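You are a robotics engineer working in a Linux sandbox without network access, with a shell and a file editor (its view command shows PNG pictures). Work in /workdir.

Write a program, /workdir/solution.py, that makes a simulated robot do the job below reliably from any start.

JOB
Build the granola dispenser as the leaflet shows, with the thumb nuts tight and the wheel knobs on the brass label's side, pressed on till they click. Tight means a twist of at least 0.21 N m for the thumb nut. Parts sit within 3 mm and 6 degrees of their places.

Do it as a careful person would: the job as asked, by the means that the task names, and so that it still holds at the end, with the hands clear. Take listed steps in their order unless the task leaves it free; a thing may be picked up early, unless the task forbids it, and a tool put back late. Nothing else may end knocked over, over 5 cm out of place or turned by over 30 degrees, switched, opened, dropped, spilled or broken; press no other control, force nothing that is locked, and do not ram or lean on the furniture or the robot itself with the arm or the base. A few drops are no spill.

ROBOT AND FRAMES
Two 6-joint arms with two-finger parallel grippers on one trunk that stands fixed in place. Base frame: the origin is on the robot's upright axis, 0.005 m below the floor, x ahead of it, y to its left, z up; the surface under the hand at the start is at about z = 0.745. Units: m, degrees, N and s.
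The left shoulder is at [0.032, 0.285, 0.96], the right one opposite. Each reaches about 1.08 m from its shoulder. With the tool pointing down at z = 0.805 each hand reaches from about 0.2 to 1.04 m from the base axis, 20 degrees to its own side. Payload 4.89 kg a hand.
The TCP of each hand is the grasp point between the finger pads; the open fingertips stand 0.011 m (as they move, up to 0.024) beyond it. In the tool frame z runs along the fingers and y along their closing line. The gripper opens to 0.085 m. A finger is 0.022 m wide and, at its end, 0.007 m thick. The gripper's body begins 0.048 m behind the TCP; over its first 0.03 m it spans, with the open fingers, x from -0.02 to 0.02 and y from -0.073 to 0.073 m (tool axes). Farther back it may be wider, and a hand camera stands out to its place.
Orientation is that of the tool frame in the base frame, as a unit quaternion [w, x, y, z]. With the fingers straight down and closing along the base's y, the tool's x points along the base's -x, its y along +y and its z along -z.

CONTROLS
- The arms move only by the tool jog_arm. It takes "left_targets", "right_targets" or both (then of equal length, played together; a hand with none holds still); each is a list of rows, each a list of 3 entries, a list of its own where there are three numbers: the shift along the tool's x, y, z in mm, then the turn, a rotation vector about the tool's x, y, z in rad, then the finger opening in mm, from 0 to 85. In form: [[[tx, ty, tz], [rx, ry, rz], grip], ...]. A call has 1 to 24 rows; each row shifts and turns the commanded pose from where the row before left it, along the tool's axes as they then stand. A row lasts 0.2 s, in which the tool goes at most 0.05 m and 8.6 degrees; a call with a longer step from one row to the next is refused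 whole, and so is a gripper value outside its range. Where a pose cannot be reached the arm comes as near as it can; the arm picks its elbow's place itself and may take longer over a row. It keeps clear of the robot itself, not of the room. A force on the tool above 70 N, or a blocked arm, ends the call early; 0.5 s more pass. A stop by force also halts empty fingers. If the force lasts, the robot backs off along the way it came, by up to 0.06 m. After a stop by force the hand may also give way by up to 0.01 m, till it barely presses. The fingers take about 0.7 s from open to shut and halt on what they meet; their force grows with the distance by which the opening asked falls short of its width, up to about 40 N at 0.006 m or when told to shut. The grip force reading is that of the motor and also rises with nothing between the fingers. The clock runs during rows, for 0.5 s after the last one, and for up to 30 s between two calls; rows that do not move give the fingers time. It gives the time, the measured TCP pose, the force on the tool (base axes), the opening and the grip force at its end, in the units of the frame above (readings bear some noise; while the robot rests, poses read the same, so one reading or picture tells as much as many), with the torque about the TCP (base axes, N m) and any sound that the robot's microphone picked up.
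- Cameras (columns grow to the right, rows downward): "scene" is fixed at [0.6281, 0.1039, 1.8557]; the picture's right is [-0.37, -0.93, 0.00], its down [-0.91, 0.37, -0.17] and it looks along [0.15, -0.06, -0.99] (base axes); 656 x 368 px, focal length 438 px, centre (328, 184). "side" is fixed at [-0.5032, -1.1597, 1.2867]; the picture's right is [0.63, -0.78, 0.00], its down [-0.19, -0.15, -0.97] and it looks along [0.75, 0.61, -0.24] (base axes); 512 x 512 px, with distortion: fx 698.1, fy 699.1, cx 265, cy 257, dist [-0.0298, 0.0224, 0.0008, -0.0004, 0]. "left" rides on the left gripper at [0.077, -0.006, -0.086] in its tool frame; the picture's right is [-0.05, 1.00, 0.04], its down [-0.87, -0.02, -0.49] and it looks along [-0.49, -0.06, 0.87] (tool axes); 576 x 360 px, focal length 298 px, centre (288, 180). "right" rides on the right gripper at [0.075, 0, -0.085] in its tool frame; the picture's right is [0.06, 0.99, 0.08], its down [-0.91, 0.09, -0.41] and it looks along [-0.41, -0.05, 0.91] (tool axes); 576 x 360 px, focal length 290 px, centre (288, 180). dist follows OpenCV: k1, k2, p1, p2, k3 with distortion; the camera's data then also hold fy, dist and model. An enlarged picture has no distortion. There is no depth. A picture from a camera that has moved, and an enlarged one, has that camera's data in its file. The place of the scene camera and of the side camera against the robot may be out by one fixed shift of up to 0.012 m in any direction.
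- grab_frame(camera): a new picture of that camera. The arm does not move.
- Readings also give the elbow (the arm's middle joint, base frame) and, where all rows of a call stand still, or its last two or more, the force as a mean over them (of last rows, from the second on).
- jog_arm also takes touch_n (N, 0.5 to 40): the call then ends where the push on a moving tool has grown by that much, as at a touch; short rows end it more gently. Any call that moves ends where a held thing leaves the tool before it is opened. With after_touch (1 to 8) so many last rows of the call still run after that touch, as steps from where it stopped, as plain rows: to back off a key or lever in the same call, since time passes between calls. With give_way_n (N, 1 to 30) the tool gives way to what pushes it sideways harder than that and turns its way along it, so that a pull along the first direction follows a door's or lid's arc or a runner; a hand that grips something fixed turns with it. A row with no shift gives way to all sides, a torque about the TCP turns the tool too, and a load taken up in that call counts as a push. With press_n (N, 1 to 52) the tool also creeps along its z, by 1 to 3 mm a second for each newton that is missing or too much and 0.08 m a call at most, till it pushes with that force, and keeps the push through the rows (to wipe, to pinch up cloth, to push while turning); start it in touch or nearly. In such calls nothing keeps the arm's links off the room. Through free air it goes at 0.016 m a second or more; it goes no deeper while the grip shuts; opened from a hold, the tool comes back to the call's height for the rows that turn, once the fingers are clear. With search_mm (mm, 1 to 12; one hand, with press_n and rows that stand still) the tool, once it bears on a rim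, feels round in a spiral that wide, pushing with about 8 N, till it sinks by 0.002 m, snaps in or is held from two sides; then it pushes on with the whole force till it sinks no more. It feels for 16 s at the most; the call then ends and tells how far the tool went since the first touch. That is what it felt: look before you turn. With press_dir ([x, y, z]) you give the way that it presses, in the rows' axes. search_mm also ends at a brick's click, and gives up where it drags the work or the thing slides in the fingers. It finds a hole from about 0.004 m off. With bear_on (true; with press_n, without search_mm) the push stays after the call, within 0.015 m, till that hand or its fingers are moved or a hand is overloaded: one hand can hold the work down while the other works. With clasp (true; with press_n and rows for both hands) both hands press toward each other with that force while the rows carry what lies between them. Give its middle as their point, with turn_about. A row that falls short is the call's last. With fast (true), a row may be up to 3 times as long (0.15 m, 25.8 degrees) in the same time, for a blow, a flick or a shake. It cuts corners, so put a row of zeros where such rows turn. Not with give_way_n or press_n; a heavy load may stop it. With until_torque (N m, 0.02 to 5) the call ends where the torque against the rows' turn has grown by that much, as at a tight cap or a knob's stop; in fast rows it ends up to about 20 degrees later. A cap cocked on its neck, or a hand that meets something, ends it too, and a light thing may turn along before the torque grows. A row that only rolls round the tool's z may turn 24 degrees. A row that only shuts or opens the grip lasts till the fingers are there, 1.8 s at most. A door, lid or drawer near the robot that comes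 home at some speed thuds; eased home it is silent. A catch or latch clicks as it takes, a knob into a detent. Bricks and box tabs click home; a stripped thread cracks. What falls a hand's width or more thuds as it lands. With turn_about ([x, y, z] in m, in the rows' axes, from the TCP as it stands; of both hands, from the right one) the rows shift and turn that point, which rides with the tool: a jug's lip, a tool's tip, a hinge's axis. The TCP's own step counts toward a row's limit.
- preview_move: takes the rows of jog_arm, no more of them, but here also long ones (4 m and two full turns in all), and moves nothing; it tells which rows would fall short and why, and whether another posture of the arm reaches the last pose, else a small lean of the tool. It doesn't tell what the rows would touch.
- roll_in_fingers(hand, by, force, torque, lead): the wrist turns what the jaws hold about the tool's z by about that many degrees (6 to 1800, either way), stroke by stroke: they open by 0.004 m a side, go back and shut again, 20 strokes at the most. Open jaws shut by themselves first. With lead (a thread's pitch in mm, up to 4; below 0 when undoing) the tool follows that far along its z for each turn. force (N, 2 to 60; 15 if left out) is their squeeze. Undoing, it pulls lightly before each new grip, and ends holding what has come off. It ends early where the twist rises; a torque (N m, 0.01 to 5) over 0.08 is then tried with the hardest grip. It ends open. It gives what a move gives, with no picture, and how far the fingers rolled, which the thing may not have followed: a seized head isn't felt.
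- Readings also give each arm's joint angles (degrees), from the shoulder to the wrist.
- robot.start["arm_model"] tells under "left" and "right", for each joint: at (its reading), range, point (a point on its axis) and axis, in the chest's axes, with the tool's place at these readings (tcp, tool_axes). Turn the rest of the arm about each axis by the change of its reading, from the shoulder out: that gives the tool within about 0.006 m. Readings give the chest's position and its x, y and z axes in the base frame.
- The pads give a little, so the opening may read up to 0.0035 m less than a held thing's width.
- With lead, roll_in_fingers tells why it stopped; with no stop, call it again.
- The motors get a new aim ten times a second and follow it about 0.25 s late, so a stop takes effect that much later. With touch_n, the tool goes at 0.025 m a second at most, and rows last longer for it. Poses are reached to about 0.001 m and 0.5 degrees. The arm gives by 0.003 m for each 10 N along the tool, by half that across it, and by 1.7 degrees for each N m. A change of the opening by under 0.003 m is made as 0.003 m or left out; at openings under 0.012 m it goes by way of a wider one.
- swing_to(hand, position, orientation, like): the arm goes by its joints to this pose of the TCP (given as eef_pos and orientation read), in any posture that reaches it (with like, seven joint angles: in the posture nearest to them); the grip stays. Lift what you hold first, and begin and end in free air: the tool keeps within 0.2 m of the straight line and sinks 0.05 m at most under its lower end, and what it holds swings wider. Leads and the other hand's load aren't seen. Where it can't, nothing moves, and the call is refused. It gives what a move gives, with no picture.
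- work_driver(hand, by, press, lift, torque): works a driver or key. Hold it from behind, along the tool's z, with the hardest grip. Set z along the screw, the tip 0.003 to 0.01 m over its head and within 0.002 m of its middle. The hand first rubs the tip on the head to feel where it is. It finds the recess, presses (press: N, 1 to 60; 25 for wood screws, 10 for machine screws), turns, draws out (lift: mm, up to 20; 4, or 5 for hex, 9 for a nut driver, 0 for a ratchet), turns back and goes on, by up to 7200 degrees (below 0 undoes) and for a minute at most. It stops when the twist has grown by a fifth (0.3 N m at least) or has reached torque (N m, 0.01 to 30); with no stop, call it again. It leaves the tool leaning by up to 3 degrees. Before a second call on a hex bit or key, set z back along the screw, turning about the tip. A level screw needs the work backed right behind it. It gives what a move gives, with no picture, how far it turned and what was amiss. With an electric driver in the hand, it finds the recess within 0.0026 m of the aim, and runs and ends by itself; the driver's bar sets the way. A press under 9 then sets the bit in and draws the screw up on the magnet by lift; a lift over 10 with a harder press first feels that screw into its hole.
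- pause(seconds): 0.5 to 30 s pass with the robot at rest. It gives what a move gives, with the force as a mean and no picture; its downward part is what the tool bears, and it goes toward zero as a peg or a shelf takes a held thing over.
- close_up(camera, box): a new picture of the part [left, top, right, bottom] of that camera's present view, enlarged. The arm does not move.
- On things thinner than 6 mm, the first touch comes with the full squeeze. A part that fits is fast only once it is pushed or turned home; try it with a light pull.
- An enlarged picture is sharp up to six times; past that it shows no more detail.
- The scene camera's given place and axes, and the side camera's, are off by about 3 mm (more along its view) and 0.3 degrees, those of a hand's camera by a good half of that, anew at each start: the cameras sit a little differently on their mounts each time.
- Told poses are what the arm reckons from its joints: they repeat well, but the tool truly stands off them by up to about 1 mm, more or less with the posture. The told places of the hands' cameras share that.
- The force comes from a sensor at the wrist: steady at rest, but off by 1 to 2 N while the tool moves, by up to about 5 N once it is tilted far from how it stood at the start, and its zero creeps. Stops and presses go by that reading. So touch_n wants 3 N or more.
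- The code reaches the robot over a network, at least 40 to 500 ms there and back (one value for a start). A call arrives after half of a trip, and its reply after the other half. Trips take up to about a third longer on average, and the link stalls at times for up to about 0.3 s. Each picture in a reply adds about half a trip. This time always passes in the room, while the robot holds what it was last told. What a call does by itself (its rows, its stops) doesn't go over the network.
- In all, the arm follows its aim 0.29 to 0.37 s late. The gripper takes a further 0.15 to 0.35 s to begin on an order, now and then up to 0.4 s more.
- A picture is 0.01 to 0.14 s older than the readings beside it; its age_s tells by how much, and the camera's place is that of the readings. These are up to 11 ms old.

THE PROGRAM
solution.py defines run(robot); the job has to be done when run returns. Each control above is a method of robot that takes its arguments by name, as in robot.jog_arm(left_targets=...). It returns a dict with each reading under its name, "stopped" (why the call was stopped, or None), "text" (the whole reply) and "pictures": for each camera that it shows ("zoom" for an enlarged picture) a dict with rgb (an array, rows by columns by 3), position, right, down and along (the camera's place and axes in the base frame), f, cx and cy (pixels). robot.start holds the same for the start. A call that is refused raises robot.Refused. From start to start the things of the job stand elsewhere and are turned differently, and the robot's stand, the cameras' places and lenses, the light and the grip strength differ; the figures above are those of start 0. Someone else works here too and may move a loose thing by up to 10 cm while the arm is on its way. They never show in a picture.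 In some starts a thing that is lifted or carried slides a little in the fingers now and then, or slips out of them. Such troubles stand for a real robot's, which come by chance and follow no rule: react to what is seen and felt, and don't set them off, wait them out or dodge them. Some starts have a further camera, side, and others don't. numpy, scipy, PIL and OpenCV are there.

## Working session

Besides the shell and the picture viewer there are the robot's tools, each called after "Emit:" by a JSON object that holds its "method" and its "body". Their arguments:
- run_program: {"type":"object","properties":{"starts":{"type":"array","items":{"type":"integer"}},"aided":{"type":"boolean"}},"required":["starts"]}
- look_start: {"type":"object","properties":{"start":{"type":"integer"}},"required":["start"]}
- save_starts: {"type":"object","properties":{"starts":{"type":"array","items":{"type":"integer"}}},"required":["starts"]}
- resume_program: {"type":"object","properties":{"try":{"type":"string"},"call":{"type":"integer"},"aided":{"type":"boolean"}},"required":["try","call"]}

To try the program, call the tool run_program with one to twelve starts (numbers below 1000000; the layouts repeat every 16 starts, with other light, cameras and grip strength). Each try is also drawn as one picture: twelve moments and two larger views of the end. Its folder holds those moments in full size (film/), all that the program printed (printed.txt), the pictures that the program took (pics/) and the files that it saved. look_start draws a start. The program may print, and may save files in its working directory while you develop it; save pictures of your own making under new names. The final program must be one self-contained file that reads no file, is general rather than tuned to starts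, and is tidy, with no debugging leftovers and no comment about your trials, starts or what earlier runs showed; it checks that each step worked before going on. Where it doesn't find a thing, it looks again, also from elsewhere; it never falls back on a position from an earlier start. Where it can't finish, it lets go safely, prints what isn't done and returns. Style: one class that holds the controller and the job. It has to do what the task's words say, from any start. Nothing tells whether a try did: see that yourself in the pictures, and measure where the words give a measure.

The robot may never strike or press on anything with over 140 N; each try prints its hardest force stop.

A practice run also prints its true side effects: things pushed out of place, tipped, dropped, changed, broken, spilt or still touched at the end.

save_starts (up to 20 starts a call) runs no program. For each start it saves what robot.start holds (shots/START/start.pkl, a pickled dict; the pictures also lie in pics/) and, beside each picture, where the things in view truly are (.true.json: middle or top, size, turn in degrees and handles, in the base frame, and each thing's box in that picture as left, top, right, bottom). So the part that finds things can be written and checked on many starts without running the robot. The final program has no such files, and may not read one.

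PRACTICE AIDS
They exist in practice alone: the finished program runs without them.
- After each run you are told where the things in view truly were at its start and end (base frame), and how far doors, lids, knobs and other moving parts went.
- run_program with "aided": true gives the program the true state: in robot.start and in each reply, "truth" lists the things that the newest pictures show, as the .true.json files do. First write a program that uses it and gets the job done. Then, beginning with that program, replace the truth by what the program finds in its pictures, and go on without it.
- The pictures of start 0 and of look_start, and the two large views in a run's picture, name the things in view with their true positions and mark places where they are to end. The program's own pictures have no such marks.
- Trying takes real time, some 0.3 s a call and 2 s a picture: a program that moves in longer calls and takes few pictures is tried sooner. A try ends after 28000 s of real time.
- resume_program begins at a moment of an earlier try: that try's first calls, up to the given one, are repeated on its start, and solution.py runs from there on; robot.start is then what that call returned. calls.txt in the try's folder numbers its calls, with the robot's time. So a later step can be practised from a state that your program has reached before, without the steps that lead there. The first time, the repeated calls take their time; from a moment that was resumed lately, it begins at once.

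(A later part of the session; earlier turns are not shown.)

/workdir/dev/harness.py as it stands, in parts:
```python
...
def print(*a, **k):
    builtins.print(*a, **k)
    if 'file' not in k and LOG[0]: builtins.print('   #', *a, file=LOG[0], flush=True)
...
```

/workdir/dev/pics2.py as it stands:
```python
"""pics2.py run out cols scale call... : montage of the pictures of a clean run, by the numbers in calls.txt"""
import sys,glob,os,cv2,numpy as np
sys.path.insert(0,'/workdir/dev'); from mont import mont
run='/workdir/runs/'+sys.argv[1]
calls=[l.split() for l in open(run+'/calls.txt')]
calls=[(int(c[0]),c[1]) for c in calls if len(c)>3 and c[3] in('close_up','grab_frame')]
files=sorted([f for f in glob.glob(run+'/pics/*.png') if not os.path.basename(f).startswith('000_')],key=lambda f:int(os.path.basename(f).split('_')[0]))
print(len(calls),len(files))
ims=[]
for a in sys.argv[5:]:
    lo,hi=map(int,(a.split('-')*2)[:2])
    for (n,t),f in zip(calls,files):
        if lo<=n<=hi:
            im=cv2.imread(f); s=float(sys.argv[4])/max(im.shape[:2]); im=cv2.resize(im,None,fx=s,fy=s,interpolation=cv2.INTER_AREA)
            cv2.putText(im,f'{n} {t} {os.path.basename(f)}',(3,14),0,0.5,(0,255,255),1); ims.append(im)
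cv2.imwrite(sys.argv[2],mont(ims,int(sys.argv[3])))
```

View /tmp/w177b.png

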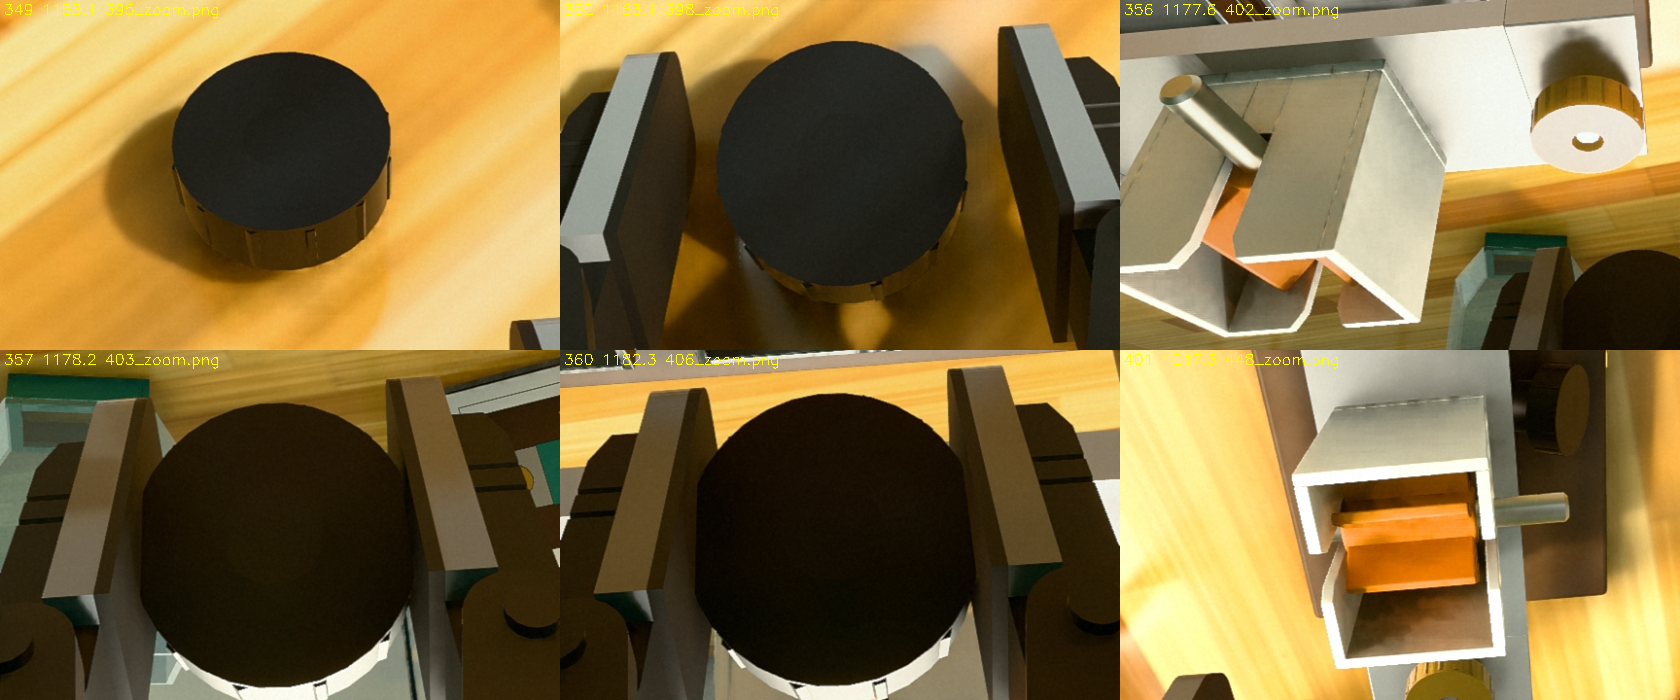

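```bash
cd /workdir && awk '$2>1420 && $2<2250' runs/068_start177/calls.txt | awk '{s=($4=="jog_arm")?"j":($4=="close_up")?"C":($4=="grab_frame")?"G":$4; printf "%s:%d%s ", $1,$2,s}' | cut -c1-6000; echo; cat src/25_survey.py
```

```text
470:1420j 471:1427j 472:1429j 473:1429G 474:1430C 475:1430C 476:1431C 477:1431C 478:1438j 479:1439j 480:1440C 481:1444j 482:1444C 483:1448j 484:1448C 485:1458j 486:1458C 487:1463j 488:1463C 489:1467j 490:1467C 491:1476j 492:1478j 493:1478C 494:1482j 495:1482C 496:1486j 497:1486C 498:1496j 499:1496C 500:1500j 501:1500C 502:1504j 503:1504C 504:1515j 505:1515C 506:1519j 507:1519C 508:1523j 509:1523C 510:1534j 511:1534C 512:1538j 513:1538C 514:1542j 515:1542C 516:1561j 517:1563j 518:1563C 519:1567j 520:1567C 521:1571j 522:1572C 523:1583j 524:1583C 525:1588j 526:1588C 527:1592j 528:1592C 529:1602j 530:1604j 531:1604C 532:1608j 533:1608C 534:1613j 535:1613C 536:1624j 537:1627j 538:1628j 539:1635j 540:1637j 541:1637G 542:1638C 543:1638C 544:1639C 545:1639C 546:1646j 547:1647j 548:1647C 549:1652j 550:1652C 551:1656j 552:1656C 553:1667j 554:1668j 555:1669C 556:1672j 557:1673j 558:1673C 559:1677j 560:1680j 561:1680C 562:1691j 563:1693j 564:1693C 565:1700j 566:1701C 567:1717j 568:1719j 569:1719C 570:1723j 571:1723C 572:1727j 573:1727C 574:1739j 575:1739C 576:1743j 577:1743C 578:1746j 579:1747C 580:1757j 581:1757C 582:1761j 583:1761C 584:1768j 585:1768C 586:1779j 587:1780j 588:1785j 589:1788j 590:1788G 591:1788C 592:1789C 593:1789C 594:1789C 595:1795j 596:1797j 597:1797C 598:1801j 599:1802C 600:1805j 601:1806C 602:1815j 603:1817j 604:1817C 605:1823j 606:1823C 607:1827j 608:1827C 609:1837j 610:1837C 611:1841j 612:1842C 613:1845j 614:1846C 615:1855j 616:1856j 617:1857C 618:1860j 619:1861C 620:1864j 621:1865C 622:1882j 623:1884j 624:1884C 625:1889j 626:1889C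 627:1893j 628:1893C 629:1904j 630:1905C 631:1909j 632:1909C 633:1913j 634:1913C 635:1923j 636:1925j 637:1925C 638:1930j 639:1930C 640:1935j 641:1936C 642:1944j 643:1946j 644:1946C 645:1952j 646:1952C 647:1959j 648:1959C 649:1970j 650:1973j 651:1974j 652:1978j 653:1980j 654:1980G 655:1981C 656:1981C 657:1981C 658:1982C 659:1988j 660:1989j 661:1990C 662:1994j 663:1994C 664:1998j 665:1998C 666:2010j 667:2011C 668:2015j 669:2015C 670:2019j 671:2019C 672:2031j 673:2032C 674:2036j 675:2036C 676:2040j 677:2040C 678:2058j 679:2060j 680:2060C 681:2066j 682:2066C 683:2072j 684:2072C 685:2083j 686:2085j 687:2085C 688:2089j 689:2089C 690:2093j 691:2094C 692:2105j 693:2107j 694:2112j 695:2114j 696:2114G 697:2114C 698:2115C 699:2115C 700:2116C 701:2122j 702:2124j 703:2124C 704:2129j 705:2129C 706:2133j 707:2133C 708:2143j 709:2143C 710:2148j 711:2148C 712:2152j 713:2152C 714:2162j 715:2163j 716:2163C 717:2167j 718:2167C 719:2171j 720:2171C 721:2182j 722:2182C 723:2186j 724:2186C 725:2190j 726:2190C 727:2208j 728:2209j 729:2209C 730:2214j 731:2214C 732:2218j 733:2218C 734:2229j 735:2230C 736:2234j 737:2234C 738:2238j 739:2238C 


    # ------------------------------------------------------------------------ surveying the table

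    def mosaic(self, camera):
        """A camera's whole view, put together from enlarged pictures where it shows the work area."""
        times = 2 if camera in HANDS else 4
        picture = self.call("grab_frame", camera=camera)["pictures"][camera]
        whole = self.view(camera, picture)
        (width, height), tile = whole.size, whole.size // times
        image = cv2.resize(np.asarray(picture["rgb"], np.float32), None, fx=times, fy=times)
        area = np.mgrid[0.45:1.2:0.02, -0.85:0.85:0.02, self.table:self.table:1j].reshape(3, -1).T
        wanted = (self.pixels(whole, carry(inv(whole.pose), area)) // tile).tolist()
        for column, row in itertools.product(range(times), repeat=2):
            if [column, row] in wanted:
                frame = [int(value) for value in (*tile * (column, row), *tile * (column + 1, row + 1))]
                zoom = self.call("close_up", camera=camera, box=frame)["pictures"]["zoom"]
                image[row * height:(row + 1) * height, column * width:(column + 1) * width] = zoom["rgb"]
        return self.view(camera, dict(picture, rgb=image, **{key: picture[key] * times for key in ("f", "cx", "cy")}))

    @staticmethod
    def flatten(view, frame, size, step):
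        """The view as it falls on a frame's x-y plane, with columns along x and rows along y; NaN where it ends."""
        lens = np.array([[view.f, 0, view.centre[0]], [0, view.f, view.centre[1]], [0, 0, 1]])
        plane = (inv(view.pose) @ frame)[:3, [0, 1, 3]] * [step, step, 1]
        return cv2.warpPerspective(view.image, lens @ plane, (round(size[0] / step), round(size[1] / step)),
                                   flags=cv2.WARP_INVERSE_MAP | cv2.INTER_LINEAR, borderValue=(np.nan,) * 3)

    def level_maps(self, view, height):
        """The edge maps of the work area, in hundredths, for edges at some height over the table."""
        if height not in view.levels:
            flat = self.flatten(view, AREA @ shift(z=self.table + height), AREA_SIZE, CELL / 2)
            view.levels[height] = np.rint(100 * self.edge_maps(flat)[:, ::2, ::2]).astype(np.int8)
        return view.levels[height]

    def candidates(self, view, kind, rest):
        """Scores and poses at which the upper edges of a part, resting in some way, suit a view best."""
        shape, above = DRAWINGS[kind], 100 * rest[2, :3]
        overhead = 0.3 * MM * np.array([(1, 1, 3), (1, -1, 3), (-1, 1, 3), (-1, -1, 3)]) @ rest[:3, :3]
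        upper = np.array(self.edges[kind])[:, ~inside(shape, self.edges[kind][0] + overhead[:, None]).any(0)]
        points, along = map(np.concatenate, zip(upper, flanks(shape, above, 1.6 * MM)))
        shown = ~hides(shape, points, above) & (np.abs(along @ rest[2, :3]) < 0.9)
        chosen = np.flatnonzero(shown)[np.linspace(0, shown.sum() - 1, 90).astype(int)]
        points, along = carry(self.sized(rest), points[chosen]), along[chosen] @ rest[:3, :3].T
        levels, lengthwise = np.round(points[:, 2] / (5 * MM)) * 5 * MM, np.abs(along[:, 0]) > np.abs(along[:, 1])
        rows, columns = self.level_maps(view, levels[0]).shape[1:]
        best, turns = np.zeros((rows, columns), np.float32), np.zeros((rows, columns))
        step = np.degrees(3 * MM / np.abs(points[:, :2]).max())
        for angle in np.arange(0, self.period(kind, rest), step):
            offsets = np.round(carry(turn("z", angle), points)[:, :2] / CELL).astype(int)
            directions = np.round((heading(along.T) + angle) / 22.5).astype(int) % 8
            sums = np.zeros((2, rows + 200, columns + 200), np.int16)
            for (x, y), level, direction, group in zip(100 - offsets, levels, directions, lengthwise):
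                sums[int(group), y:y + rows, x:x + columns] += self.level_maps(view, level)[direction]
            score = np.minimum(*sums[:, 100:-100, 100:-100] / np.float32(100 * np.bincount(lengthwise))[:, None, None])
            turns[score > best], best = angle, np.maximum(best, score)
        for _ in range(8):
            _, score, _, (column, row) = cv2.minMaxLoc(best)
            cv2.circle(best, (column, row), int(0.02 / CELL), 0, -1)
            yield score, AREA @ shift(column * CELL, row * CELL, self.table) @ turn("z", turns[row, column]) @ rest

    def coloured(self, view, kind, pose):
        """How nearly, from 0 to 1, the view shows a part's colour at a pose."""
        half, *ranges = COLOURS[kind]
        points = np.array([(a, b, 1) for a, b in itertools.product((-1, 0, 1), repeat=2) if a or b]) * half * MM
        red, green, blue = np.median(self.sample(view.image, self.project(view, self.sized(pose), points)), 0)
        total = red + green + blue
        values = np.array([(red - blue) / (total + 30), (green - red) / (total + 30), total / 3])
        return np.exp(-(((values - np.clip(values, *zip(*ranges))) / (0.07, 0.07, 40)) ** 2).sum())

    def spot(self, view, kind):
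        """The likeliest pose in a view for a part that stands clear of the known things, and how likely it is."""
        found = [(None, 0.0)]
        for score, rough in self.candidates(view, kind, next(self.rests(kind))):
            thing = SimpleNamespace(kind=kind, pose=rough)
            if self.leeway(thing, rough) > -2 * MM and self.unclaimed(thing, rough):
                screens = self.screens(thing)
                fits = [self.refine([view], kind, rough @ turn("z", flip), (3, 3, 2, 0.05, 0.05, 3), screens,
                                    shift(*rough[:3, 3]), (4, 3, 2, 1.5)) for flip in FLIPS.get(kind, [0])]
                pose, share = self.clearest(view, kind, fits, screens)
                found.append((pose, score * share * self.coloured(view, kind, pose)))
                pose[2, 3] = rough[2, 3]
        return best_of(found)

    def unexplained(self, view):
        """A view without what is unchanged since the survey, and without the known things or their edges."""
        known = np.zeros(view.image.shape[:2], np.uint8)
        for thing in self.standing():
            to_camera = inv(view.pose) @ self.sized(thing.pose)
            if thing.kind in ("base", "bridge", "dish"):
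                points = self.outline(view, thing.kind, self.sized(thing.pose))[0]
                known[tuple(self.pixels(view, carry(to_camera, points)).astype(int).T[::-1])] = 1
            elif thing.kind != "leaflet" or view.camera != "scene":
                where = self.pixels(view, carry(to_camera, self.corners[thing.kind]))
                cv2.fillConvexPoly(known, cv2.convexHull(where.astype(np.int32)), 1)
        blank = cv2.distanceTransform(1 - known, cv2.DIST_L2, 3) < 0.003 * view.f / (view.pose[2, 3] - self.table)
        if view.camera == "scene":
            change = (np.abs(view.image - self.backdrop) / (view.image + self.backdrop + 40)).max(2)
            blank |= cv2.dilate(cv2.blur(change, (15, 15)), np.ones((41, 41))) < 0.06
        image = np.where(blank[..., None], np.float32("nan"), view.image)
        return SimpleNamespace(**vars(view) | dict(image=image, levels={}))

    def likeliest(self, view, kind, found, count):
        """Of scored poses, the few best that lie apart; the part's colour speaks for a pose."""
        chosen = []
        for merit, pose in sorted(((score * max(0.4, self.coloured(view, kind, pose)), pose) for score, pose in found),
                                  key=lambda one: -one[0]):
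            apart = all(np.linalg.norm(self.middle(kind, pose) - self.middle(kind, one)) > 0.035 for one in chosen)
            if merit > SPOTTED / 2 and apart:
                note('suspect', round(merit, 2), self.middle(kind, pose))
                chosen.append(pose)
        return chosen[:count]

    def suspects(self, view, thing):
        """The likeliest poses in a view for a part that fell over, or onto something near where it was lost."""
        kind, rest_of_view, others = thing.kind, self.unexplained(view), self.standing()
        lying = [one for rest in self.rests(kind) for one in self.candidates(rest_of_view, kind, rest)]
        for pose in self.likeliest(view, kind, lying, 3):
            middle = self.middle(kind, pose)
            lifts = np.outer(np.arange(0.15, 0, -0.003), unit(view.pose[:3, 3] - middle))
            balls = np.c_[middle + lifts, np.full(len(lifts), 0.8 * (middle[2] - self.table))]
            borne = (lift for lift, ball in zip(lifts, balls) if self.room_around(ball[None], others) < 0)
            lift = next(borne, np.zeros(3))
            if lift[2] > 0.02:
                yield pose
            yield shift(*lift) @ pose
        bodies = [carry(self.sized(one.pose), self.corners[one.kind]) for one in others if one.kind in GRIPS]
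        tops = {round(body[:, 2].max() - self.table, 2) for body in bodies
                if cdist(body[:, :2], [thing.pose[:2, 3]]).min() < 0.1}
        perched = [(score, pose) for top, rest in itertools.product(tops, self.rests(kind))
                   for score, pose in self.candidates(view, kind, shift(z=top) @ rest)
                   if abs(self.leeway(thing, pose)) < 0.008 and self.unclaimed(thing, pose)
                   and self.in_sight(view.pose, thing, self.middle(kind, pose)[None])]
        yield from self.likeliest(view, kind, perched, 2)

    def unclaimed(self, thing, pose):
        """Whether no other known thing stands where a thing would be at a pose."""
        return all(np.linalg.norm(self.middle(one.kind, one.pose) - self.middle(thing.kind, pose)) > 0.022
                   for one in self.standing(thing) if one.kind == thing.kind or one.kind not in ("base", "dish"))

    def find(self, view, thing):
        """Looks for a lost thing in a view: on the dispenser if it was there, and else anywhere on the table."""
        if thing.kind == "leaflet":
            far_side = shift(1.05, 0.25, self.table)
            thing.pose, share = self.locate(view, "leaflet", far_side, 0.55, 35, height=3, coarse=6)
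            thing.lost = share < 0.25
            return
        if thing.side is not None and thing.pose is not None:
            reach, swing, coarse = (0.14, 45, 2.5) if thing.kind == "base" else (0.005, 3, 1.5)
            pose, share = self.locate(view, thing.kind, thing.pose, reach, swing, self.screens(thing), coarse=coarse)
            thing.lost = share < 0.6
            if thing.kind == "base" and not thing.lost:
                self.follow(pose @ inv(thing.pose))
        if not thing.lost:
            return
        pose, merit = self.spot(view, thing.kind)
        note('spot', thing.kind, round(merit, 2))
        if thing.pose is not None and thing.kind != "base":
            for pose in itertools.chain([pose] * int(merit > SPOTTED), self.suspects(view, thing)):
                suspect = SimpleNamespace(kind=thing.kind, pose=pose)
                if self.examine(suspect):
                    thing.pose, thing.side, thing.lost = suspect.pose, None, False
                    return
        elif merit > SPOTTED:
            if thing.pose is None:
                thing.pose, thing.side = pose, 0 if thing.kind == "base" else None
            else:
                self.follow(pose @ turn("z", 180 * (pose[:3, 0] @ thing.pose[:3, 0] < 0)) @ inv(thing.pose))
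            thing.lost = False

    def overviews(self):
        """Views of the table: from the scene camera, and then from the hands' cameras at several places."""
        for hand in HANDS:
            self.park(hand)
        yield self.mosaic("scene")
        for (x, y, lean), hand in itertools.product(OVERVIEWS, HANDS):
            pose = self.viewpoint(hand, np.array([x, y * SIDE[hand], self.table]), 0, lean, 0.5)
            self.park(self.other(hand))
            if self.free(hand, pose):
                self.travel(hand, pose)
                yield self.mosaic(hand)

    def find_lost(self):
        """Looks for all lost things, from as many places as that takes."""
        for view in self.overviews() if any(thing.lost for thing in self.things) else ():
            for thing in self.things:
                if thing.lost:
                    self.find(view, thing)
            if not any(thing.lost for thing in self.things):
                return
        for thing in self.things:
            if thing.lost:
                raise RuntimeError(f"a {thing.kind} is nowhere to be seen")

    def survey(self):
        """Finds all things, their size and the table's height."""
        for hand in HANDS:
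            calibrated = self.calibrate(hand)
            self.park(hand)
            if not calibrated:
                self.calibrate(hand)
        view, merits = self.mosaic("scene"), {}
        self.things, self.backdrop = [], view.image
        for self.scale in (0.935, 0.957, 0.98, 1.0):
            merits[self.scale] = self.spot(view, "bridge")[1]
        self.scale = max(merits, key=merits.get)
        self.things = [SimpleNamespace(kind=kind, pose=None, side=None, lost=True, in_hand=None, hold=None)
                       for kind in ("leaflet", *COLOURS) for _ in range(1 if kind in SINGLE else 2)]
        for thing in self.things:
            self.find(view, thing)
        self.find_lost()
        bridge = self.loose("bridge")[0]
        self.measure(bridge)
        seen, share = self.locate(view, "bridge", bridge.pose, 0.025, 2, height=10, coarse=2)
        if share > 0.6:
            self.lens_error["scene"] = inv(view.told) @ shift(*(bridge.pose - seen)[:3, 3]) @ view.pose
        note('scene error', pp(self.lens_error["scene"]), self.scale, self.table)
        for thing in self.things:
            thing.pose, thing.lost = (thing.pose, False) if thing is bridge else (None, True)
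        self.find_lost()
        outlines = [carry(self.sized(one.pose), self.corners[one.kind]) for one in self.things if one.kind != "leaflet"]
        self.bounds = ConvexHull(np.concatenate(outlines)[:, :2]).equations
        return True

    def label_contrast(self, face):
        """How much brighter the middle of one of the base's long sides is than the rest; None if it can't be seen."""
        base = self.part("base")
        strip = np.array([(x, -70.2, z) for x in range(-70, 71, 2) for z in (5, 7, 9)]) * MM
        points = carry(self.sized(base.pose @ face), strip)
        for lean, aside, hand in itertools.product((45, 35, 25), (0, 25, -25, 50, -50), sorted(HANDS, key=self.parked)):
            pose = self.viewpoint(hand, points.mean(0), heading((base.pose @ face)[:3, 1]) + aside, lean, 0.28)
            if self.in_sight(pose @ self.mount[hand], base, points) and self.free(hand, pose, 0.03, alone=True):
                self.park(self.other(hand))
                self.travel(hand, pose)
                self.confirm(hand, base, 0.012, 3)
                points = carry(self.sized(base.pose @ face), strip)
                view = self.snap(hand, points)
                red = self.sample(view.image, self.pixels(view, carry(inv(view.pose), points)))[:, 0]
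                along = np.abs(strip[:, 0]) / MM
                return np.median(red[along < 38]) / np.median(red[along > 44])
        return None

    def read_label(self):
        """Turns the base's frame so that the brass label lies on its -y side."""
        base = self.part("base")
        near, far = sorted((np.eye(4), turn("z", 180)), key=lambda face: -(base.pose @ face)[0, 1])
        here = self.label_contrast(near)
        there = self.label_contrast(far) if here is None or here < 1.5 else 1.0
        note('label', here, there)
        if here is None and there is None:
            front = SimpleNamespace(kind="base", pose=base.pose @ near @ self.at(y=-100))
            hider = min(self.movable(), key=lambda thing: gap(thing.pose, front.pose)[0])
            self.move_over(self.detours(hider, reserved=[front]))
            raise RuntimeError("the brass label can't be seen")
        base.pose = base.pose @ (near if (here or 1.3) > (there or 1.3) else far)
        return True
```

```bash
cd /workdir && awk '$2>2238' runs/068_start177/calls.txt | awk '{s=($4=="jog_arm")?"j":($4=="close_up")?"C":($4=="grab_frame")?"G":$4=="pause"?"p":$4; printf "%s%s ", $1,s}' | cut -c1-6000; echo; python3 dev/pics2.py 068_start177 /tmp/w177c.png 6 300 740-1029; python3 -c "
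import cv2; print(cv2.imread('/tmp/w177c.png').shape)"
```

```text
738j 739C 740j 741j 742j 743j 744j 745j 746C 747j 748C 749j 750C 751j 752C 753j 754C 755j 756C 757j 758j 759G 760C 761C 762C 763C 764j 765j 766C 767j 768C 769j 770C 771j 772C 773j 774C 775j 776C 777j 778j 779C 780j 781j 782C 783j 784j 785j 786j 787p 788j 789j 790j 791C 792j 793C 794j 795C 796j 797C 798j 799j 800C 801j 802j 803j 804j 805C 806C 807j 808j 809C 810j 811j 812j 813j 814j 815j 816j 817C 818C 819j 820j 821C 822j 823j 824j 825j 826j 827j 828j 829j 830p 831j 832j 833j 834j 835j 836G 837C 838C 839C 840C 841C 842C 843C 844C 845C 846C 847C 848C 849C 850C 851j 852j 853C 854j 855C 856j 857C 858j 859C 860j 861j 862C 863j 864j 865j 866j 867C 868C 869j 870j 871C 872j 873j 874j 875j 876j 877j 878j 879j 880j 881j 882j 883j 884j 885C 886C 887j 888j 889C 890j 891j 892j 893j 894j 895j 896j 897j 898p 899j 900j 901j 902j 903j 904G 905C 906C 907C 908C 909C 910C 911C 912C 913C 914C 915C 916C 917C 918C 919j 920j 921C 922j 923C 924j 925C 926j 927C 928j 929j 930C 931j 932j 933j 934j 935C 936C 937j 938j 939C 940j 941j 942j 943j 944j 945j 946j 947j 948C 949C 950j 951j 952C 953j 954j 955j 956j 957j 958j 959j 960j 961j 962p 963j 964j 965j 966j 967j 968G 969C 970C 971C 972C 973C 974C 975C 976C 977C 978C 979C 980C 981C 982C 983j 984j 985C 986j 987C 988j 989C 990j 991C 992j 993j 994C 995j 996j 997j 998j 999C 1000C 1001j 1002j 1003C 1004j 1005j 1006j 1007j 1008j 1009j 1010j 1011C 1012C 1013j 1014j 1015C 1016j 1017j 1018j 1019j 1020j 1021j 1022j 1023j 1024p 1025j 1026j 1027j 1028j 1029j 

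384 384
(3384, 1800, 3)
```

View /tmp/w177c.png

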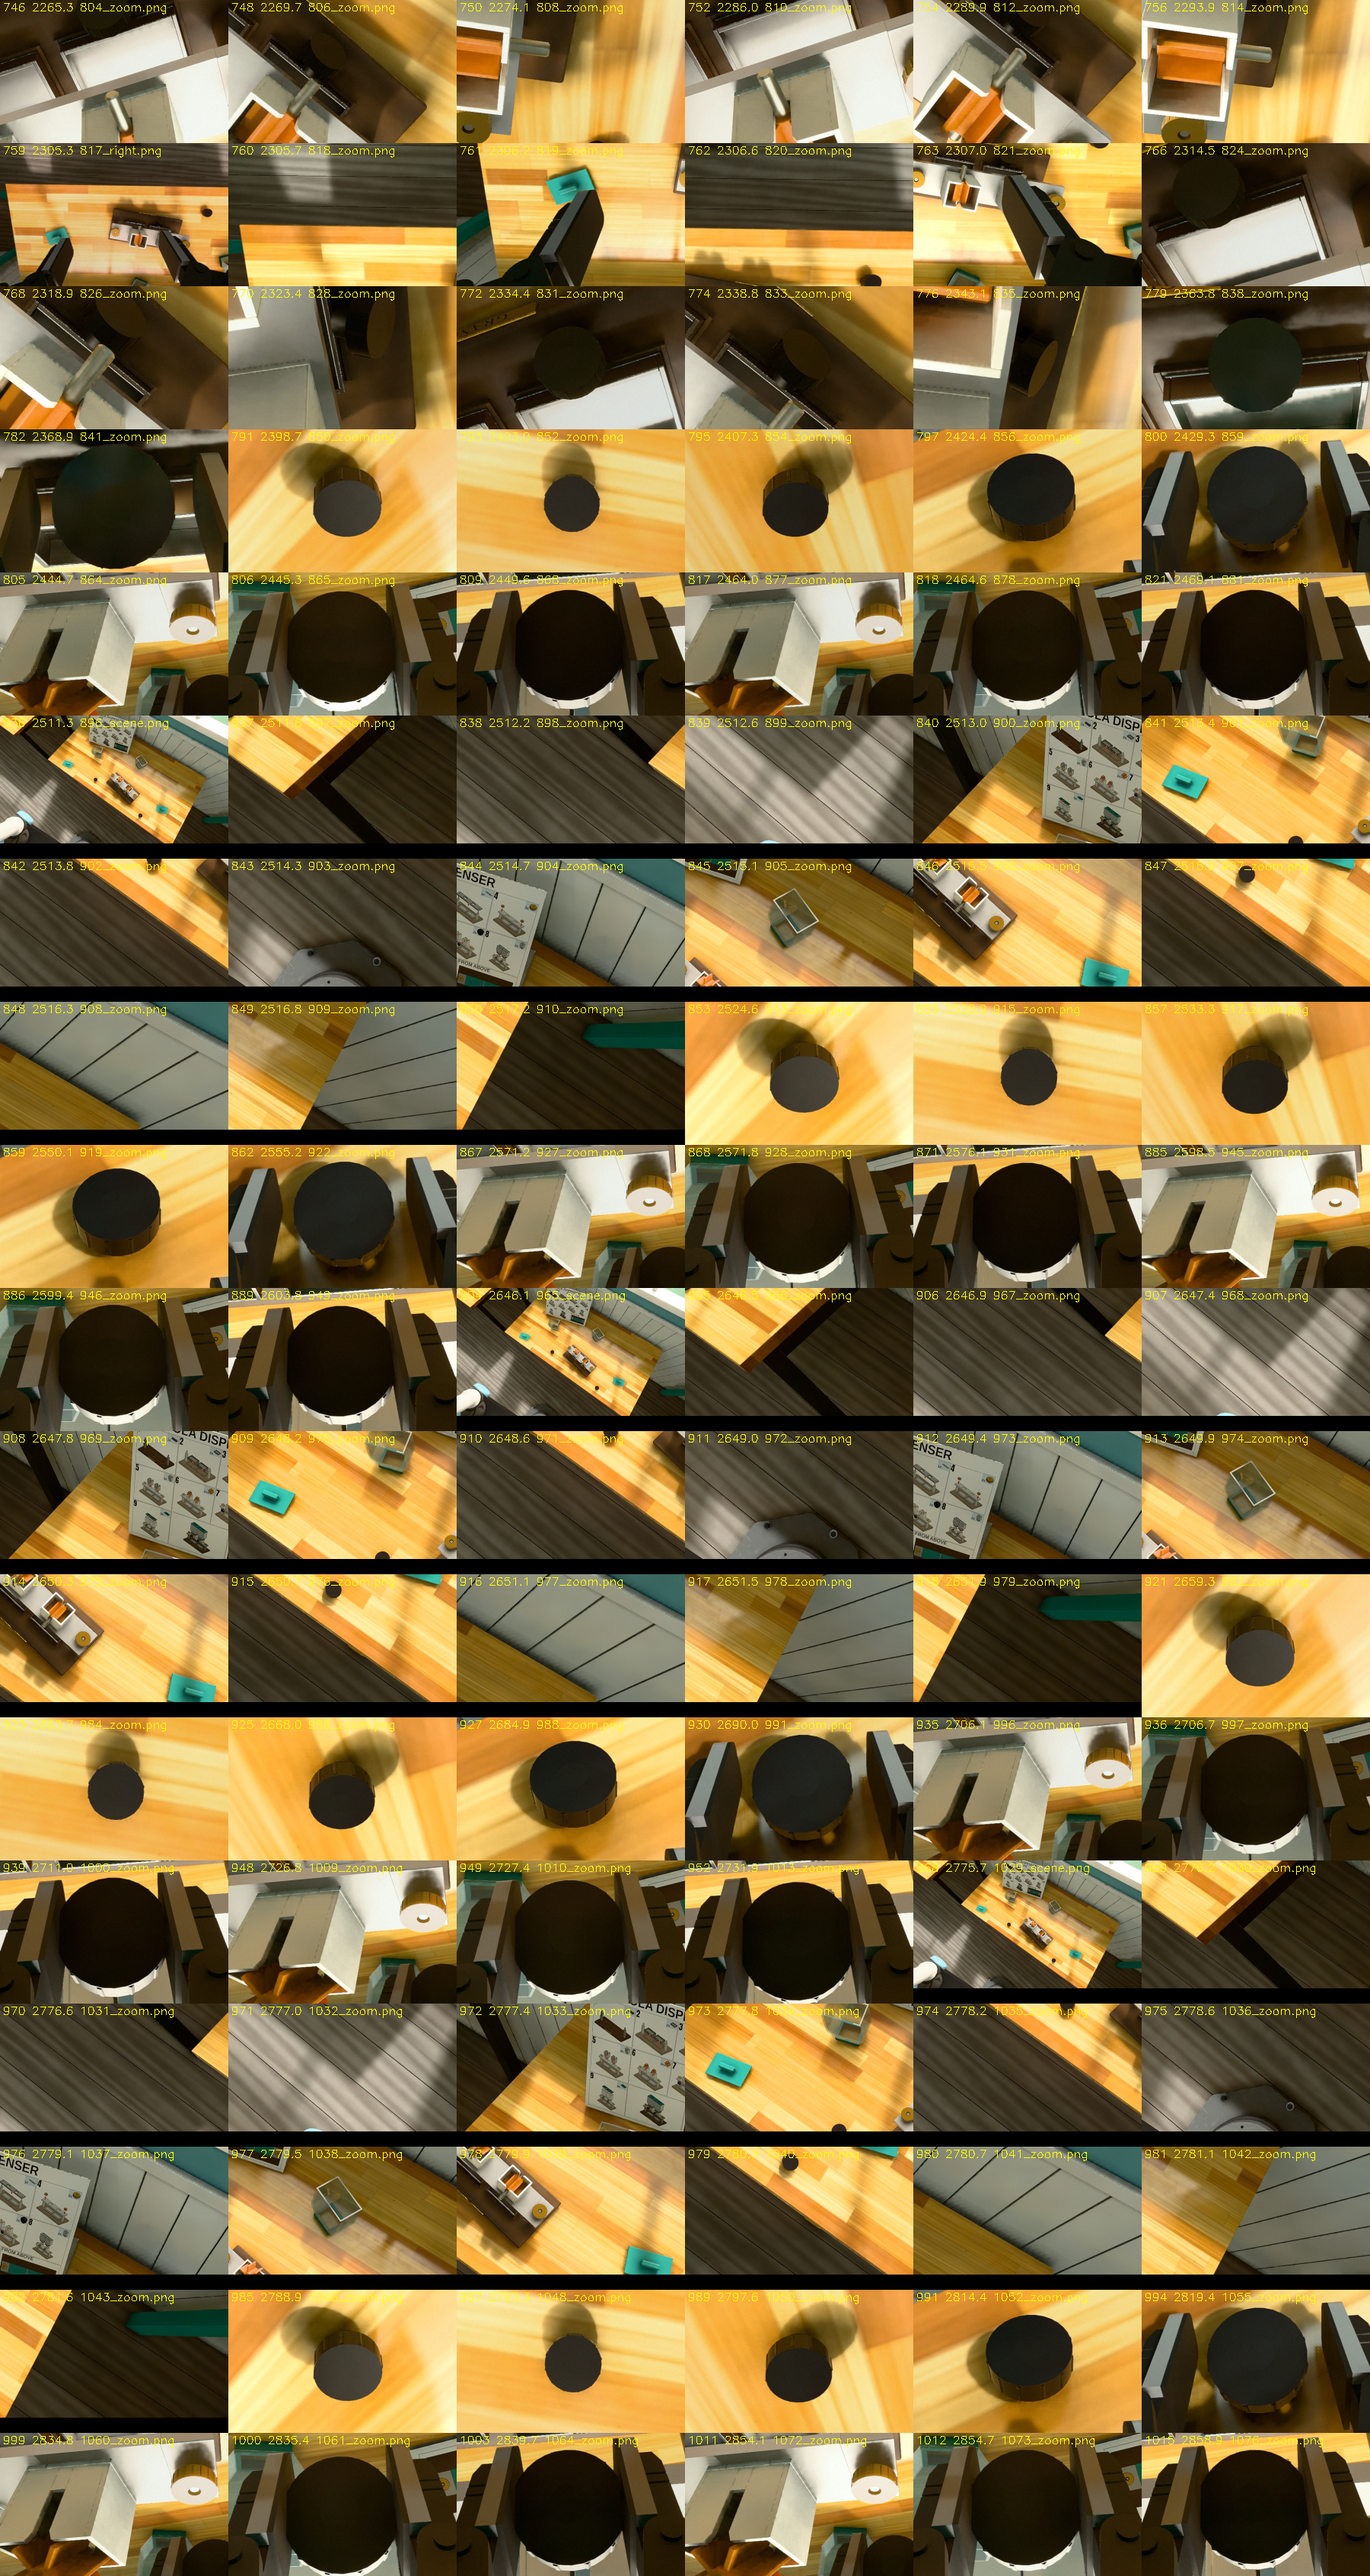

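```bash
cd /workdir && dev/mk.sh dev/full.py && cat src/10_motion.py && cat dev/harness.py
```

```text
class DispenserBuilder:
    """The controller and the job. A step that can't be done raises RuntimeError."""

    def __init__(self, robot):
        self.robot = robot
        self.mishaps = (RuntimeError, ValueError, robot.Refused)
        self.state = dict(robot.start)
        self.opening = {hand: min(self.width(hand), WIDE_OPEN) for hand in HANDS}
        self.held = dict.fromkeys(HANDS)
        self.aim = {hand: self.tool(hand) for hand in HANDS}  # the commanded poses
        self.lenses = robot.start["pictures"]
        self.mount = {hand: inv(self.tool(hand)) @ self.camera_pose(self.lenses[hand]) for hand in HANDS}
        self.lens_error = {camera: np.eye(4) for camera in self.lenses}
        self.edges = {kind: creases(shape, 1.6 * MM) for kind, shape in DRAWINGS.items()}
        self.corners = {kind: creases(shape, 7 * MM)[0] for kind, shape in BODIES.items()}
        self.scale, self.table = 0.967, 0.74  # the parts' size and the table's height: rough, till they are measured
        self.things = []  # each with its kind, pose, side on the dispenser (None while loose) and whether it is lost
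        self.bounds = None  # the outline of the stretch that the parts lie on
        self.backdrop = None  # the scene camera's first picture of them
        self.clicks = 0

    # ------------------------------------------------------------------------------- readings

    def call(self, control, **arguments):
        reply = getattr(self.robot, control)(**arguments)
        self.state.update(reply)
        heard = " ".join(line for line in reply["text"].splitlines() if "heard" in line)
        self.clicks += "click" in heard or "snap" in heard
        return reply

    def tool(self, hand):
        pose = shift(*self.state[hand + "_eef_pos"])
        pose[:3, :3] = Rotation.from_quat(np.roll(self.state[hand + "_orientation"], -1)).as_matrix()
        return pose

    def joints(self, hand):
        return np.delete(self.state[hand + "_joint angles"], 2)

    def wrench(self, hand):
        return np.r_[self.state[hand + "_ft_force"], self.state[hand + "_moment"]]

    def width(self, hand):
        return self.state[hand + "_gripper_width"]

    def span(self, hand):
        """How wide the fingers stand once they have done as told."""
        return self.opening[hand] if self.held[hand] is None else self.width(hand)

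    def at(self, x=0.0, y=0.0, z=0.0):
        """A shift given in the drawings' measures."""
        return shift(*np.array([x, y, z]) * self.scale * MM)

    # ------------------------------------------------------------------------------ clearance

    def room_around(self, balls, things):
        """The least distance from balls to any of the things."""
        least = 0.1
        for thing in things:
            local = carry(inv(self.sized(thing.pose)), balls[:, :3])
            corners = self.corners[thing.kind]
            near = np.maximum(local - corners.max(0), corners.min(0) - local).max(1) < balls[:, 3] + 0.04
            if near.any():
                least = min(least, (distance_to(BODIES[thing.kind], local[near]) * self.scale - balls[near, 3]).min())
        return least

    def room(self, hand, joints, opening, things, load=None, alone=False):
        """The least distance of an arm and its load from the things, the other arm and the furniture."""
        balls = arm_balls(hand, joints, opening)
        lowest = (balls[:, 2] - balls[:, 3]).min()
        if load is not None:
            corners = carry(arm_frames(hand, joints)[3] @ self.sized(load.in_hand), self.corners[load.kind])
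            balls = np.concatenate([balls, np.c_[corners, np.zeros(len(corners))]])
            lowest = min(lowest, corners[:, 2].min() + 2 * MM)
        if lowest < self.table + 0.5 * MM:
            return -1.0
        least, other = self.room_around(balls, things), self.other(hand)
        if not alone:
            fixed = arm_balls(other, self.joints(other), self.width(other))
            least = min(least, (cdist(balls[:, :3], fixed[:, :3]) - balls[:, 3:] - fixed[:, 3]).min())
        return least

    def free(self, hand, pose, margin=0.02, alone=False):
        """Whether the hand, with what it holds, can stand at a pose."""
        joints, load = arm_joints(hand, pose), self.held[hand]
        return joints is not None and self.room(hand, joints, self.span(hand), self.standing(), load, alone) > margin

    @staticmethod
    def other(hand):
        return HANDS[1 - HANDS.index(hand)]

    def standing(self, *but):
        """The things that are in no hand."""
        left_out = list(self.held.values()) + list(but)
        return [thing for thing in self.things if not thing.lost and not any(thing is one for one in left_out)]

    # --------------------------------------------------------------------------------- moving

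    def jog(self, hand, poses, still=0, **options):
        """Leads a hand through poses, one to a row, and stays for some more rows. Gives the last reply."""
        chain = [self.aim[hand]] + list(poses)
        chain += chain[-1:] * still
        steps = [inv(a) @ b for a, b in zip(chain, chain[1:])]
        rows = [[(step[:3, 3] / MM).round(4).tolist(), rotvec(step).round(7).tolist(), float(self.opening[hand] / MM)]
                for step in steps]
        for first in range(0, len(rows), 24):
            reply = self.call("jog_arm", **{hand + "_targets": rows[first:first + 24]}, **options)
            if reply["stopped"]:
                self.call("pause", seconds=0.5)  # the tool runs on past a stop, and has yet to come back
            if reply["stopped"] or "out of reach" in reply["text"]:
                break
        self.expect(hand, chain[-1])
        load = self.held[hand]
        if load is not None and ("left the tool" in reply["text"] or self.width(hand) < load.hold.width - 5 * MM):
            load.pose, load.lost, self.held[hand] = self.tool(hand) @ load.in_hand, True, None
            raise RuntimeError(f"the {load.kind} slipped out of the fingers")
        return reply

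    def expect(self, hand, pose):
        """Reckons the commanded pose: between the pose asked for and the measured one, and never far from that."""
        miss = inv(self.tool(hand)) @ pose
        limit = np.array([0.4 * MM] * 3 + [0.003] * 3)
        six = np.r_[miss[:3, 3], rotvec(miss)] / 2
        self.aim[hand] = self.tool(hand) @ nudge(six * (np.abs(six) < 1.5 * limit))

    @staticmethod
    def line(start, goal, step, angle=6.0):
        """Poses along the straight way from start to goal."""
        length, degrees = gap(start, goal)
        count = int(max(length / step, degrees / angle)) + 1
        change = inv(start) @ goal
        six = np.r_[change[:3, 3], rotvec(change)]
        return [start @ nudge(six * i / count) for i in range(1, count + 1)]

    def slide(self, hand, goal, step=0.015, still=0, **options):
        return self.jog(hand, self.line(self.aim[hand], goal, step), still, **options)

    def settle(self, hand, goal, points=np.zeros((1, 3)), within=0.4 * MM, tries=3):
        """Brings a hand to a pose, correcting it till the points (tool frame) are close to their places."""
        self.slide(hand, goal, still=2)
        for _ in range(tries):
            if np.linalg.norm(carry(self.tool(hand), points) - carry(goal, points), axis=1).max() < within:
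                break
            note('miss', pp(inv(self.tool(hand)) @ goal))
            self.jog(hand, [goal], still=1)

    def set_fingers(self, hand, opening):
        opening = float(np.clip(opening, 0, WIDE_OPEN))
        if abs(opening - self.opening[hand]) > 0.5 * MM:
            self.opening[hand] = opening
            self.jog(hand, [], still=2)

    def raised(self, hand, pose, lift):
        """The pose lifted, and drawn toward the shoulder as far as the arm needs for that."""
        inward = unit((SHOULDER[hand] - pose[:3, 3]) * [1, 1, 0])
        for back in np.arange(0, 0.2 if lift > 0 else 0, 0.01):
            lifted = shift(*(back * inward + lift * UP)) @ pose
            joints = arm_joints(hand, lifted)
            if joints is not None and joints[2] > 20:
                return lifted
        return pose

    def crossing(self, hand, start, goal, aside):
        """The joint angles, row by row, of a way between two poses that bends aside; none if there is no such way."""
        first, last = arm_joints(hand, start), arm_joints(hand, goal)
        if last is None:
            return []
        first = self.joints(hand) if first is None else first
        bend = np.zeros(6)
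        if aside:
            via = shift(*aside * np.cross(UP, (goal - start)[:3, 3])) @ arm_frames(hand, (first + last) / 2)[3]
            if arm_joints(hand, via) is None or self.inland(via[:3, 3]) < 0.05:
                return []
            bend = arm_joints(hand, via) - (first + last) / 2

        def way(count):
            return [first + part * (last - first) + 4 * part * (1 - part) * bend for part in np.linspace(0, 1, count)]

        frames = [arm_frames(hand, joints)[3] for joints in way(25)]
        pace = np.array([gap(a, b) for a, b in zip(frames, frames[1:])]).max(0) / (0.044, 8.0)
        return way(int(24 * pace.max()) + 2) if all(map(in_range, way(25)[1:])) else []

    def route(self, hand, goal):
        """Poses that lead up and across to above a goal: high when empty, and no higher than need be with a load."""
        start, load, things = self.aim[hand], self.held[hand], self.standing()
        lowest, heights, bends = finger_balls(self.span(hand))[:, :3], [0.15, 0.19, 0.24, 0.31, 0.37], [0]
        if load is not None:
            lowest = np.concatenate([lowest, carry(self.sized(load.in_hand), self.corners[load.kind])])
            heights, bends = [0.04, 0.07, 0.11] + heights, [0, 0.12, -0.12, 0.24, -0.24, 0.36, -0.36]
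        margins = {0.025: 0.0, 0.015: 0.1, 0.008: 1.0, 0.002: 2.0}  # each with the climb that it is worth to avoid it
        for margin, height, aside in sorted(itertools.product(margins, heights, bends),
                                            key=lambda one: margins[one[0]] + one[1] + abs(one[2]) / 10):
            over_start, over_goal = (self.raised(hand, pose, self.table + height - carry(pose, lowest)[:, 2].min())
                                     for pose in (start, goal))
            across = self.crossing(hand, over_start, over_goal, aside)
            if across and all(self.room(hand, joints, self.span(hand), things, load) > margin for joints in across):
                return self.line(start, over_start, 0.025) + [arm_frames(hand, joints)[3] for joints in across[1:]]
        raise RuntimeError(f"the {hand} arm has no clear way")

    def travel(self, hand, goal):
        """Takes a hand to a pose in free air: briskly on the way across, and gently down among the things."""
        if not self.free(hand, goal, -MM):
            raise RuntimeError(f"the {hand} arm has no room")
        straight = self.line(self.aim[hand], goal, 0.02)
        close = gap(self.aim[hand], goal)[0] < 0.15 and all(self.free(hand, pose, 0.008) for pose in straight)
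        if (not close and self.jog(hand, self.route(hand, goal))["stopped"]
                or self.slide(hand, goal, 0.02, still=2, touch_n=12)["stopped"]
                or gap(self.tool(hand), goal)[0] > 6 * MM):
            for thing in self.movable():
                thing.lost = gap(thing.pose, self.tool(hand))[0] < 0.25
            raise RuntimeError(f"the {hand} arm was held up on its way")

    def parked(self, hand):
        return gap(self.tool(hand), REST[hand])[0] < 0.02

    def park(self, hand):
        """Takes an arm back to its own side, clear of the table and of the scene camera's view."""
        if not self.parked(hand):
            self.travel(hand, REST[hand])


# ---- development harness ----
import pickle, time, base64, zlib, os
np.set_printoptions(precision=2, suppress=True, linewidth=170)
KINDS = {'granola dispenser base':'base','bridge plate':'bridge','crumb dish':'dish','thumb nut':'nut','granola chute':'chute','portion wheel':'wheel','wheel knob':'knob','granola hopper':'hopper','hopper lid':'lid'}
STD = ('time_s','eef_pos','orientation','ft_force','moment','gripper_width','grasp_force','joint angles','elbow','chest ','mean force','joints allow')
class Proxy:
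    def __init__(s, robot, n0=0):
        s.r = robot; s.start = robot.start; s.Refused = robot.Refused; s.n = n0; s.log = open('log.txt', 'w'); s.rec = []; s.truth = None
    def __getattr__(s, name):
        def f(**kw):
            s.n += 1
            try: r = getattr(s.r, name)(**kw)
            except s.Refused as e:
                print(s.n, name, 'REFUSED', e, file=s.log, flush=True); raise
            if r.get('pictures') and r.get('truth'): s.truth = r['truth']
            hs = [h for h in HANDS if h + '_targets' in kw or kw.get('hand') == h]
            d = {k: (len(v) if k.endswith('targets') else (np.round(v, 2).tolist() if isinstance(v, (list, float)) else v)) for k, v in kw.items()}
            extra = ' | '.join(l for l in r['text'].split('\n') if not any(k in l for k in STD))
            print(s.n, name, d, r.get('time_s', ''), *[f"{h[0]} {r[h+'_eef_pos']} F{r[h+'_ft_force']} M{r[h+'_moment']} w{r[h+'_gripper_width']} g{r[h+'_grasp_force']}" for h in hs if h + '_eef_pos' in r], extra, file=s.log, flush=True)
            return r
        return f
def wrap(degrees, period=360.0):
    return (degrees + period / 2) % period - period / 2


def pp(T):
    return f"[{T[0,3]*1000:.1f} {T[1,3]*1000:.1f} {T[2,3]*1000:.1f} | " + ' '.join(f'{a:.2f}' for a in Rotation.from_matrix(T[:3,:3]).as_euler('xyz', degrees=True)) + ']'
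import builtins, warnings
warnings.filterwarnings('ignore')
LOG = [None]
def print(*a, **k):
    builtins.print(*a, **k)
    if 'file' not in k and LOG[0]: builtins.print('   #', *a, file=LOG[0], flush=True)
def note(*a):
    if LOG[0]: builtins.print('   #', *a, file=LOG[0], flush=True)
class Dev(DispenserBuilder):
    def __init__(self, robot, state=None):
        if state:
            self.__dict__.update(pickle.loads(zlib.decompress(base64.b64decode(state))))
            for l in self.lenses.values(): l['rgb'] = np.zeros(l['rgb'])
            self.robot = Proxy(robot, self.ncall)
            if getattr(self, 'backdrop', None) is not None: self.backdrop = cv2.imdecode(self.backdrop, 1).astype(np.float32)
            self.edges = {kind: creases(shape, 1.6 * MM) for kind, shape in DRAWINGS.items()}
            self.corners = {kind: creases(shape, 7 * MM)[0] for kind, shape in BODIES.items()}
            LOG[0] = self.robot.log
        else:
            p = Proxy(robot); LOG[0] = p.log
            super().__init__(p)
        self.nfit = 0
    def checkpoint(self, tag):
        d = {k: v for k, v in self.__dict__.items() if k not in ('robot', 'edges', 'corners', 'survey', 'read_label')}
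        d['state'] = {k: v for k, v in self.state.items() if k not in ('pictures', 'truth')}
        d['lenses'] = {c: dict(l, rgb=l['rgb'].shape) for c, l in self.lenses.items()}
        d['ncall'] = self.robot.n
        if self.backdrop is not None: d['backdrop'] = cv2.imencode('.jpg', self.backdrop.round().astype(np.uint8), [1, 90])[1]
        open(f'ck_{self.robot.n:04d}.txt', 'wb').write(base64.b64encode(zlib.compress(pickle.dumps(d))))
        note('checkpoint', self.robot.n, tag)
    def snap(self, camera, points=None):
        v = super().snap(camera, points); v.n = self.robot.n; return v
    verbose = False
    def refine(self, views, kind, pose, spread, screens=(), *a, **k):
        out = super().refine(views, kind, pose, spread, screens, *a, **k)
        if self.verbose or kind == 'pads': self.show(views[0], kind, *out, screens)
        return out
    def locate(self, view, kind, pose, reach, swing, screens=(), **k):
        out = super().locate(view, kind, pose, reach, swing, screens, **k)
        if hasattr(view, 'n'):
            pickle.dump((view.n, kind, pose, reach, swing, [(next(i for i, s in enumerate([*DRAWINGS.values(), *BODIES.values()]) if s is sh), P) for sh, P in screens], k, view.pose, [P for _, P in view.screens], [self.width(h) for h in HANDS], out), open('looks.pkl', 'ab'))
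            self.show(view, kind, out[0], out[1], screens)
        return out
    def look_in_hand(self, hand, least=0.0):
        self.verbose = True
        try: super().look_in_hand(hand, least)
        finally: self.verbose = False
    def show(self, v, kind, pose, share, screens):
        T = inv(v.pose) @ self.sized(pose); im = np.clip(v.image[:, :, ::-1], 0, 255).astype(np.uint8).copy()
        p, a = self.outline(v, kind, v.pose @ T, screens)
        for u in self.pixels(v, carry(T, p))[::2]: cv2.circle(im, tuple((u * 16).astype(int).tolist()), 12, (255, 0, 255), -1, cv2.LINE_AA, 4)
        cv2.putText(im, f'{kind} {share:.2f}', (3, 28), 0, 0.5, (0, 255, 255), 1)
        self.nfit += 1
        cv2.imwrite(f'f_{v.n:04d}_{self.nfit:03d}_{kind}.jpg', im)
        note('fit', kind, [v.n], 'share %.2f' % share, pp(pose))
    def from_truth(self, truth):
        self.things = []
        base = [t for t in truth if 'base' in t['name']][0]
        self.table = base['foot_top_z'][0]; self.scale = base['size'][0] / 0.294
        for t in truth:
            k = KINDS[t['name']]
            P = shift(*t['centre'][:2], self.table) @ turn('z', t['yaw']) @ self.at(0, 8.8 if k == 'wheel' else 0, RESTING[k])
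            self.things.append(SimpleNamespace(kind=k, pose=P, side=0 if k == 'base' else None, lost=False, in_hand=None))
    def find_true(self, thing):
        for h in HANDS: self.park(h)
        truth = self.call('grab_frame', camera='scene')['truth']
        t = min((t for t in truth if KINDS[t['name']] == thing.kind), key=lambda t: np.linalg.norm(t['centre'][:2] - thing.pose[:2, 3]))
        print('  refound', t, 'was', pp(thing.pose))
        thing.pose = shift(*t['centre'][:2], self.table) @ turn('z', t['yaw']) @ self.at(0, 8.8 if thing.kind == 'wheel' else 0, RESTING[thing.kind]); thing.lost = False
```

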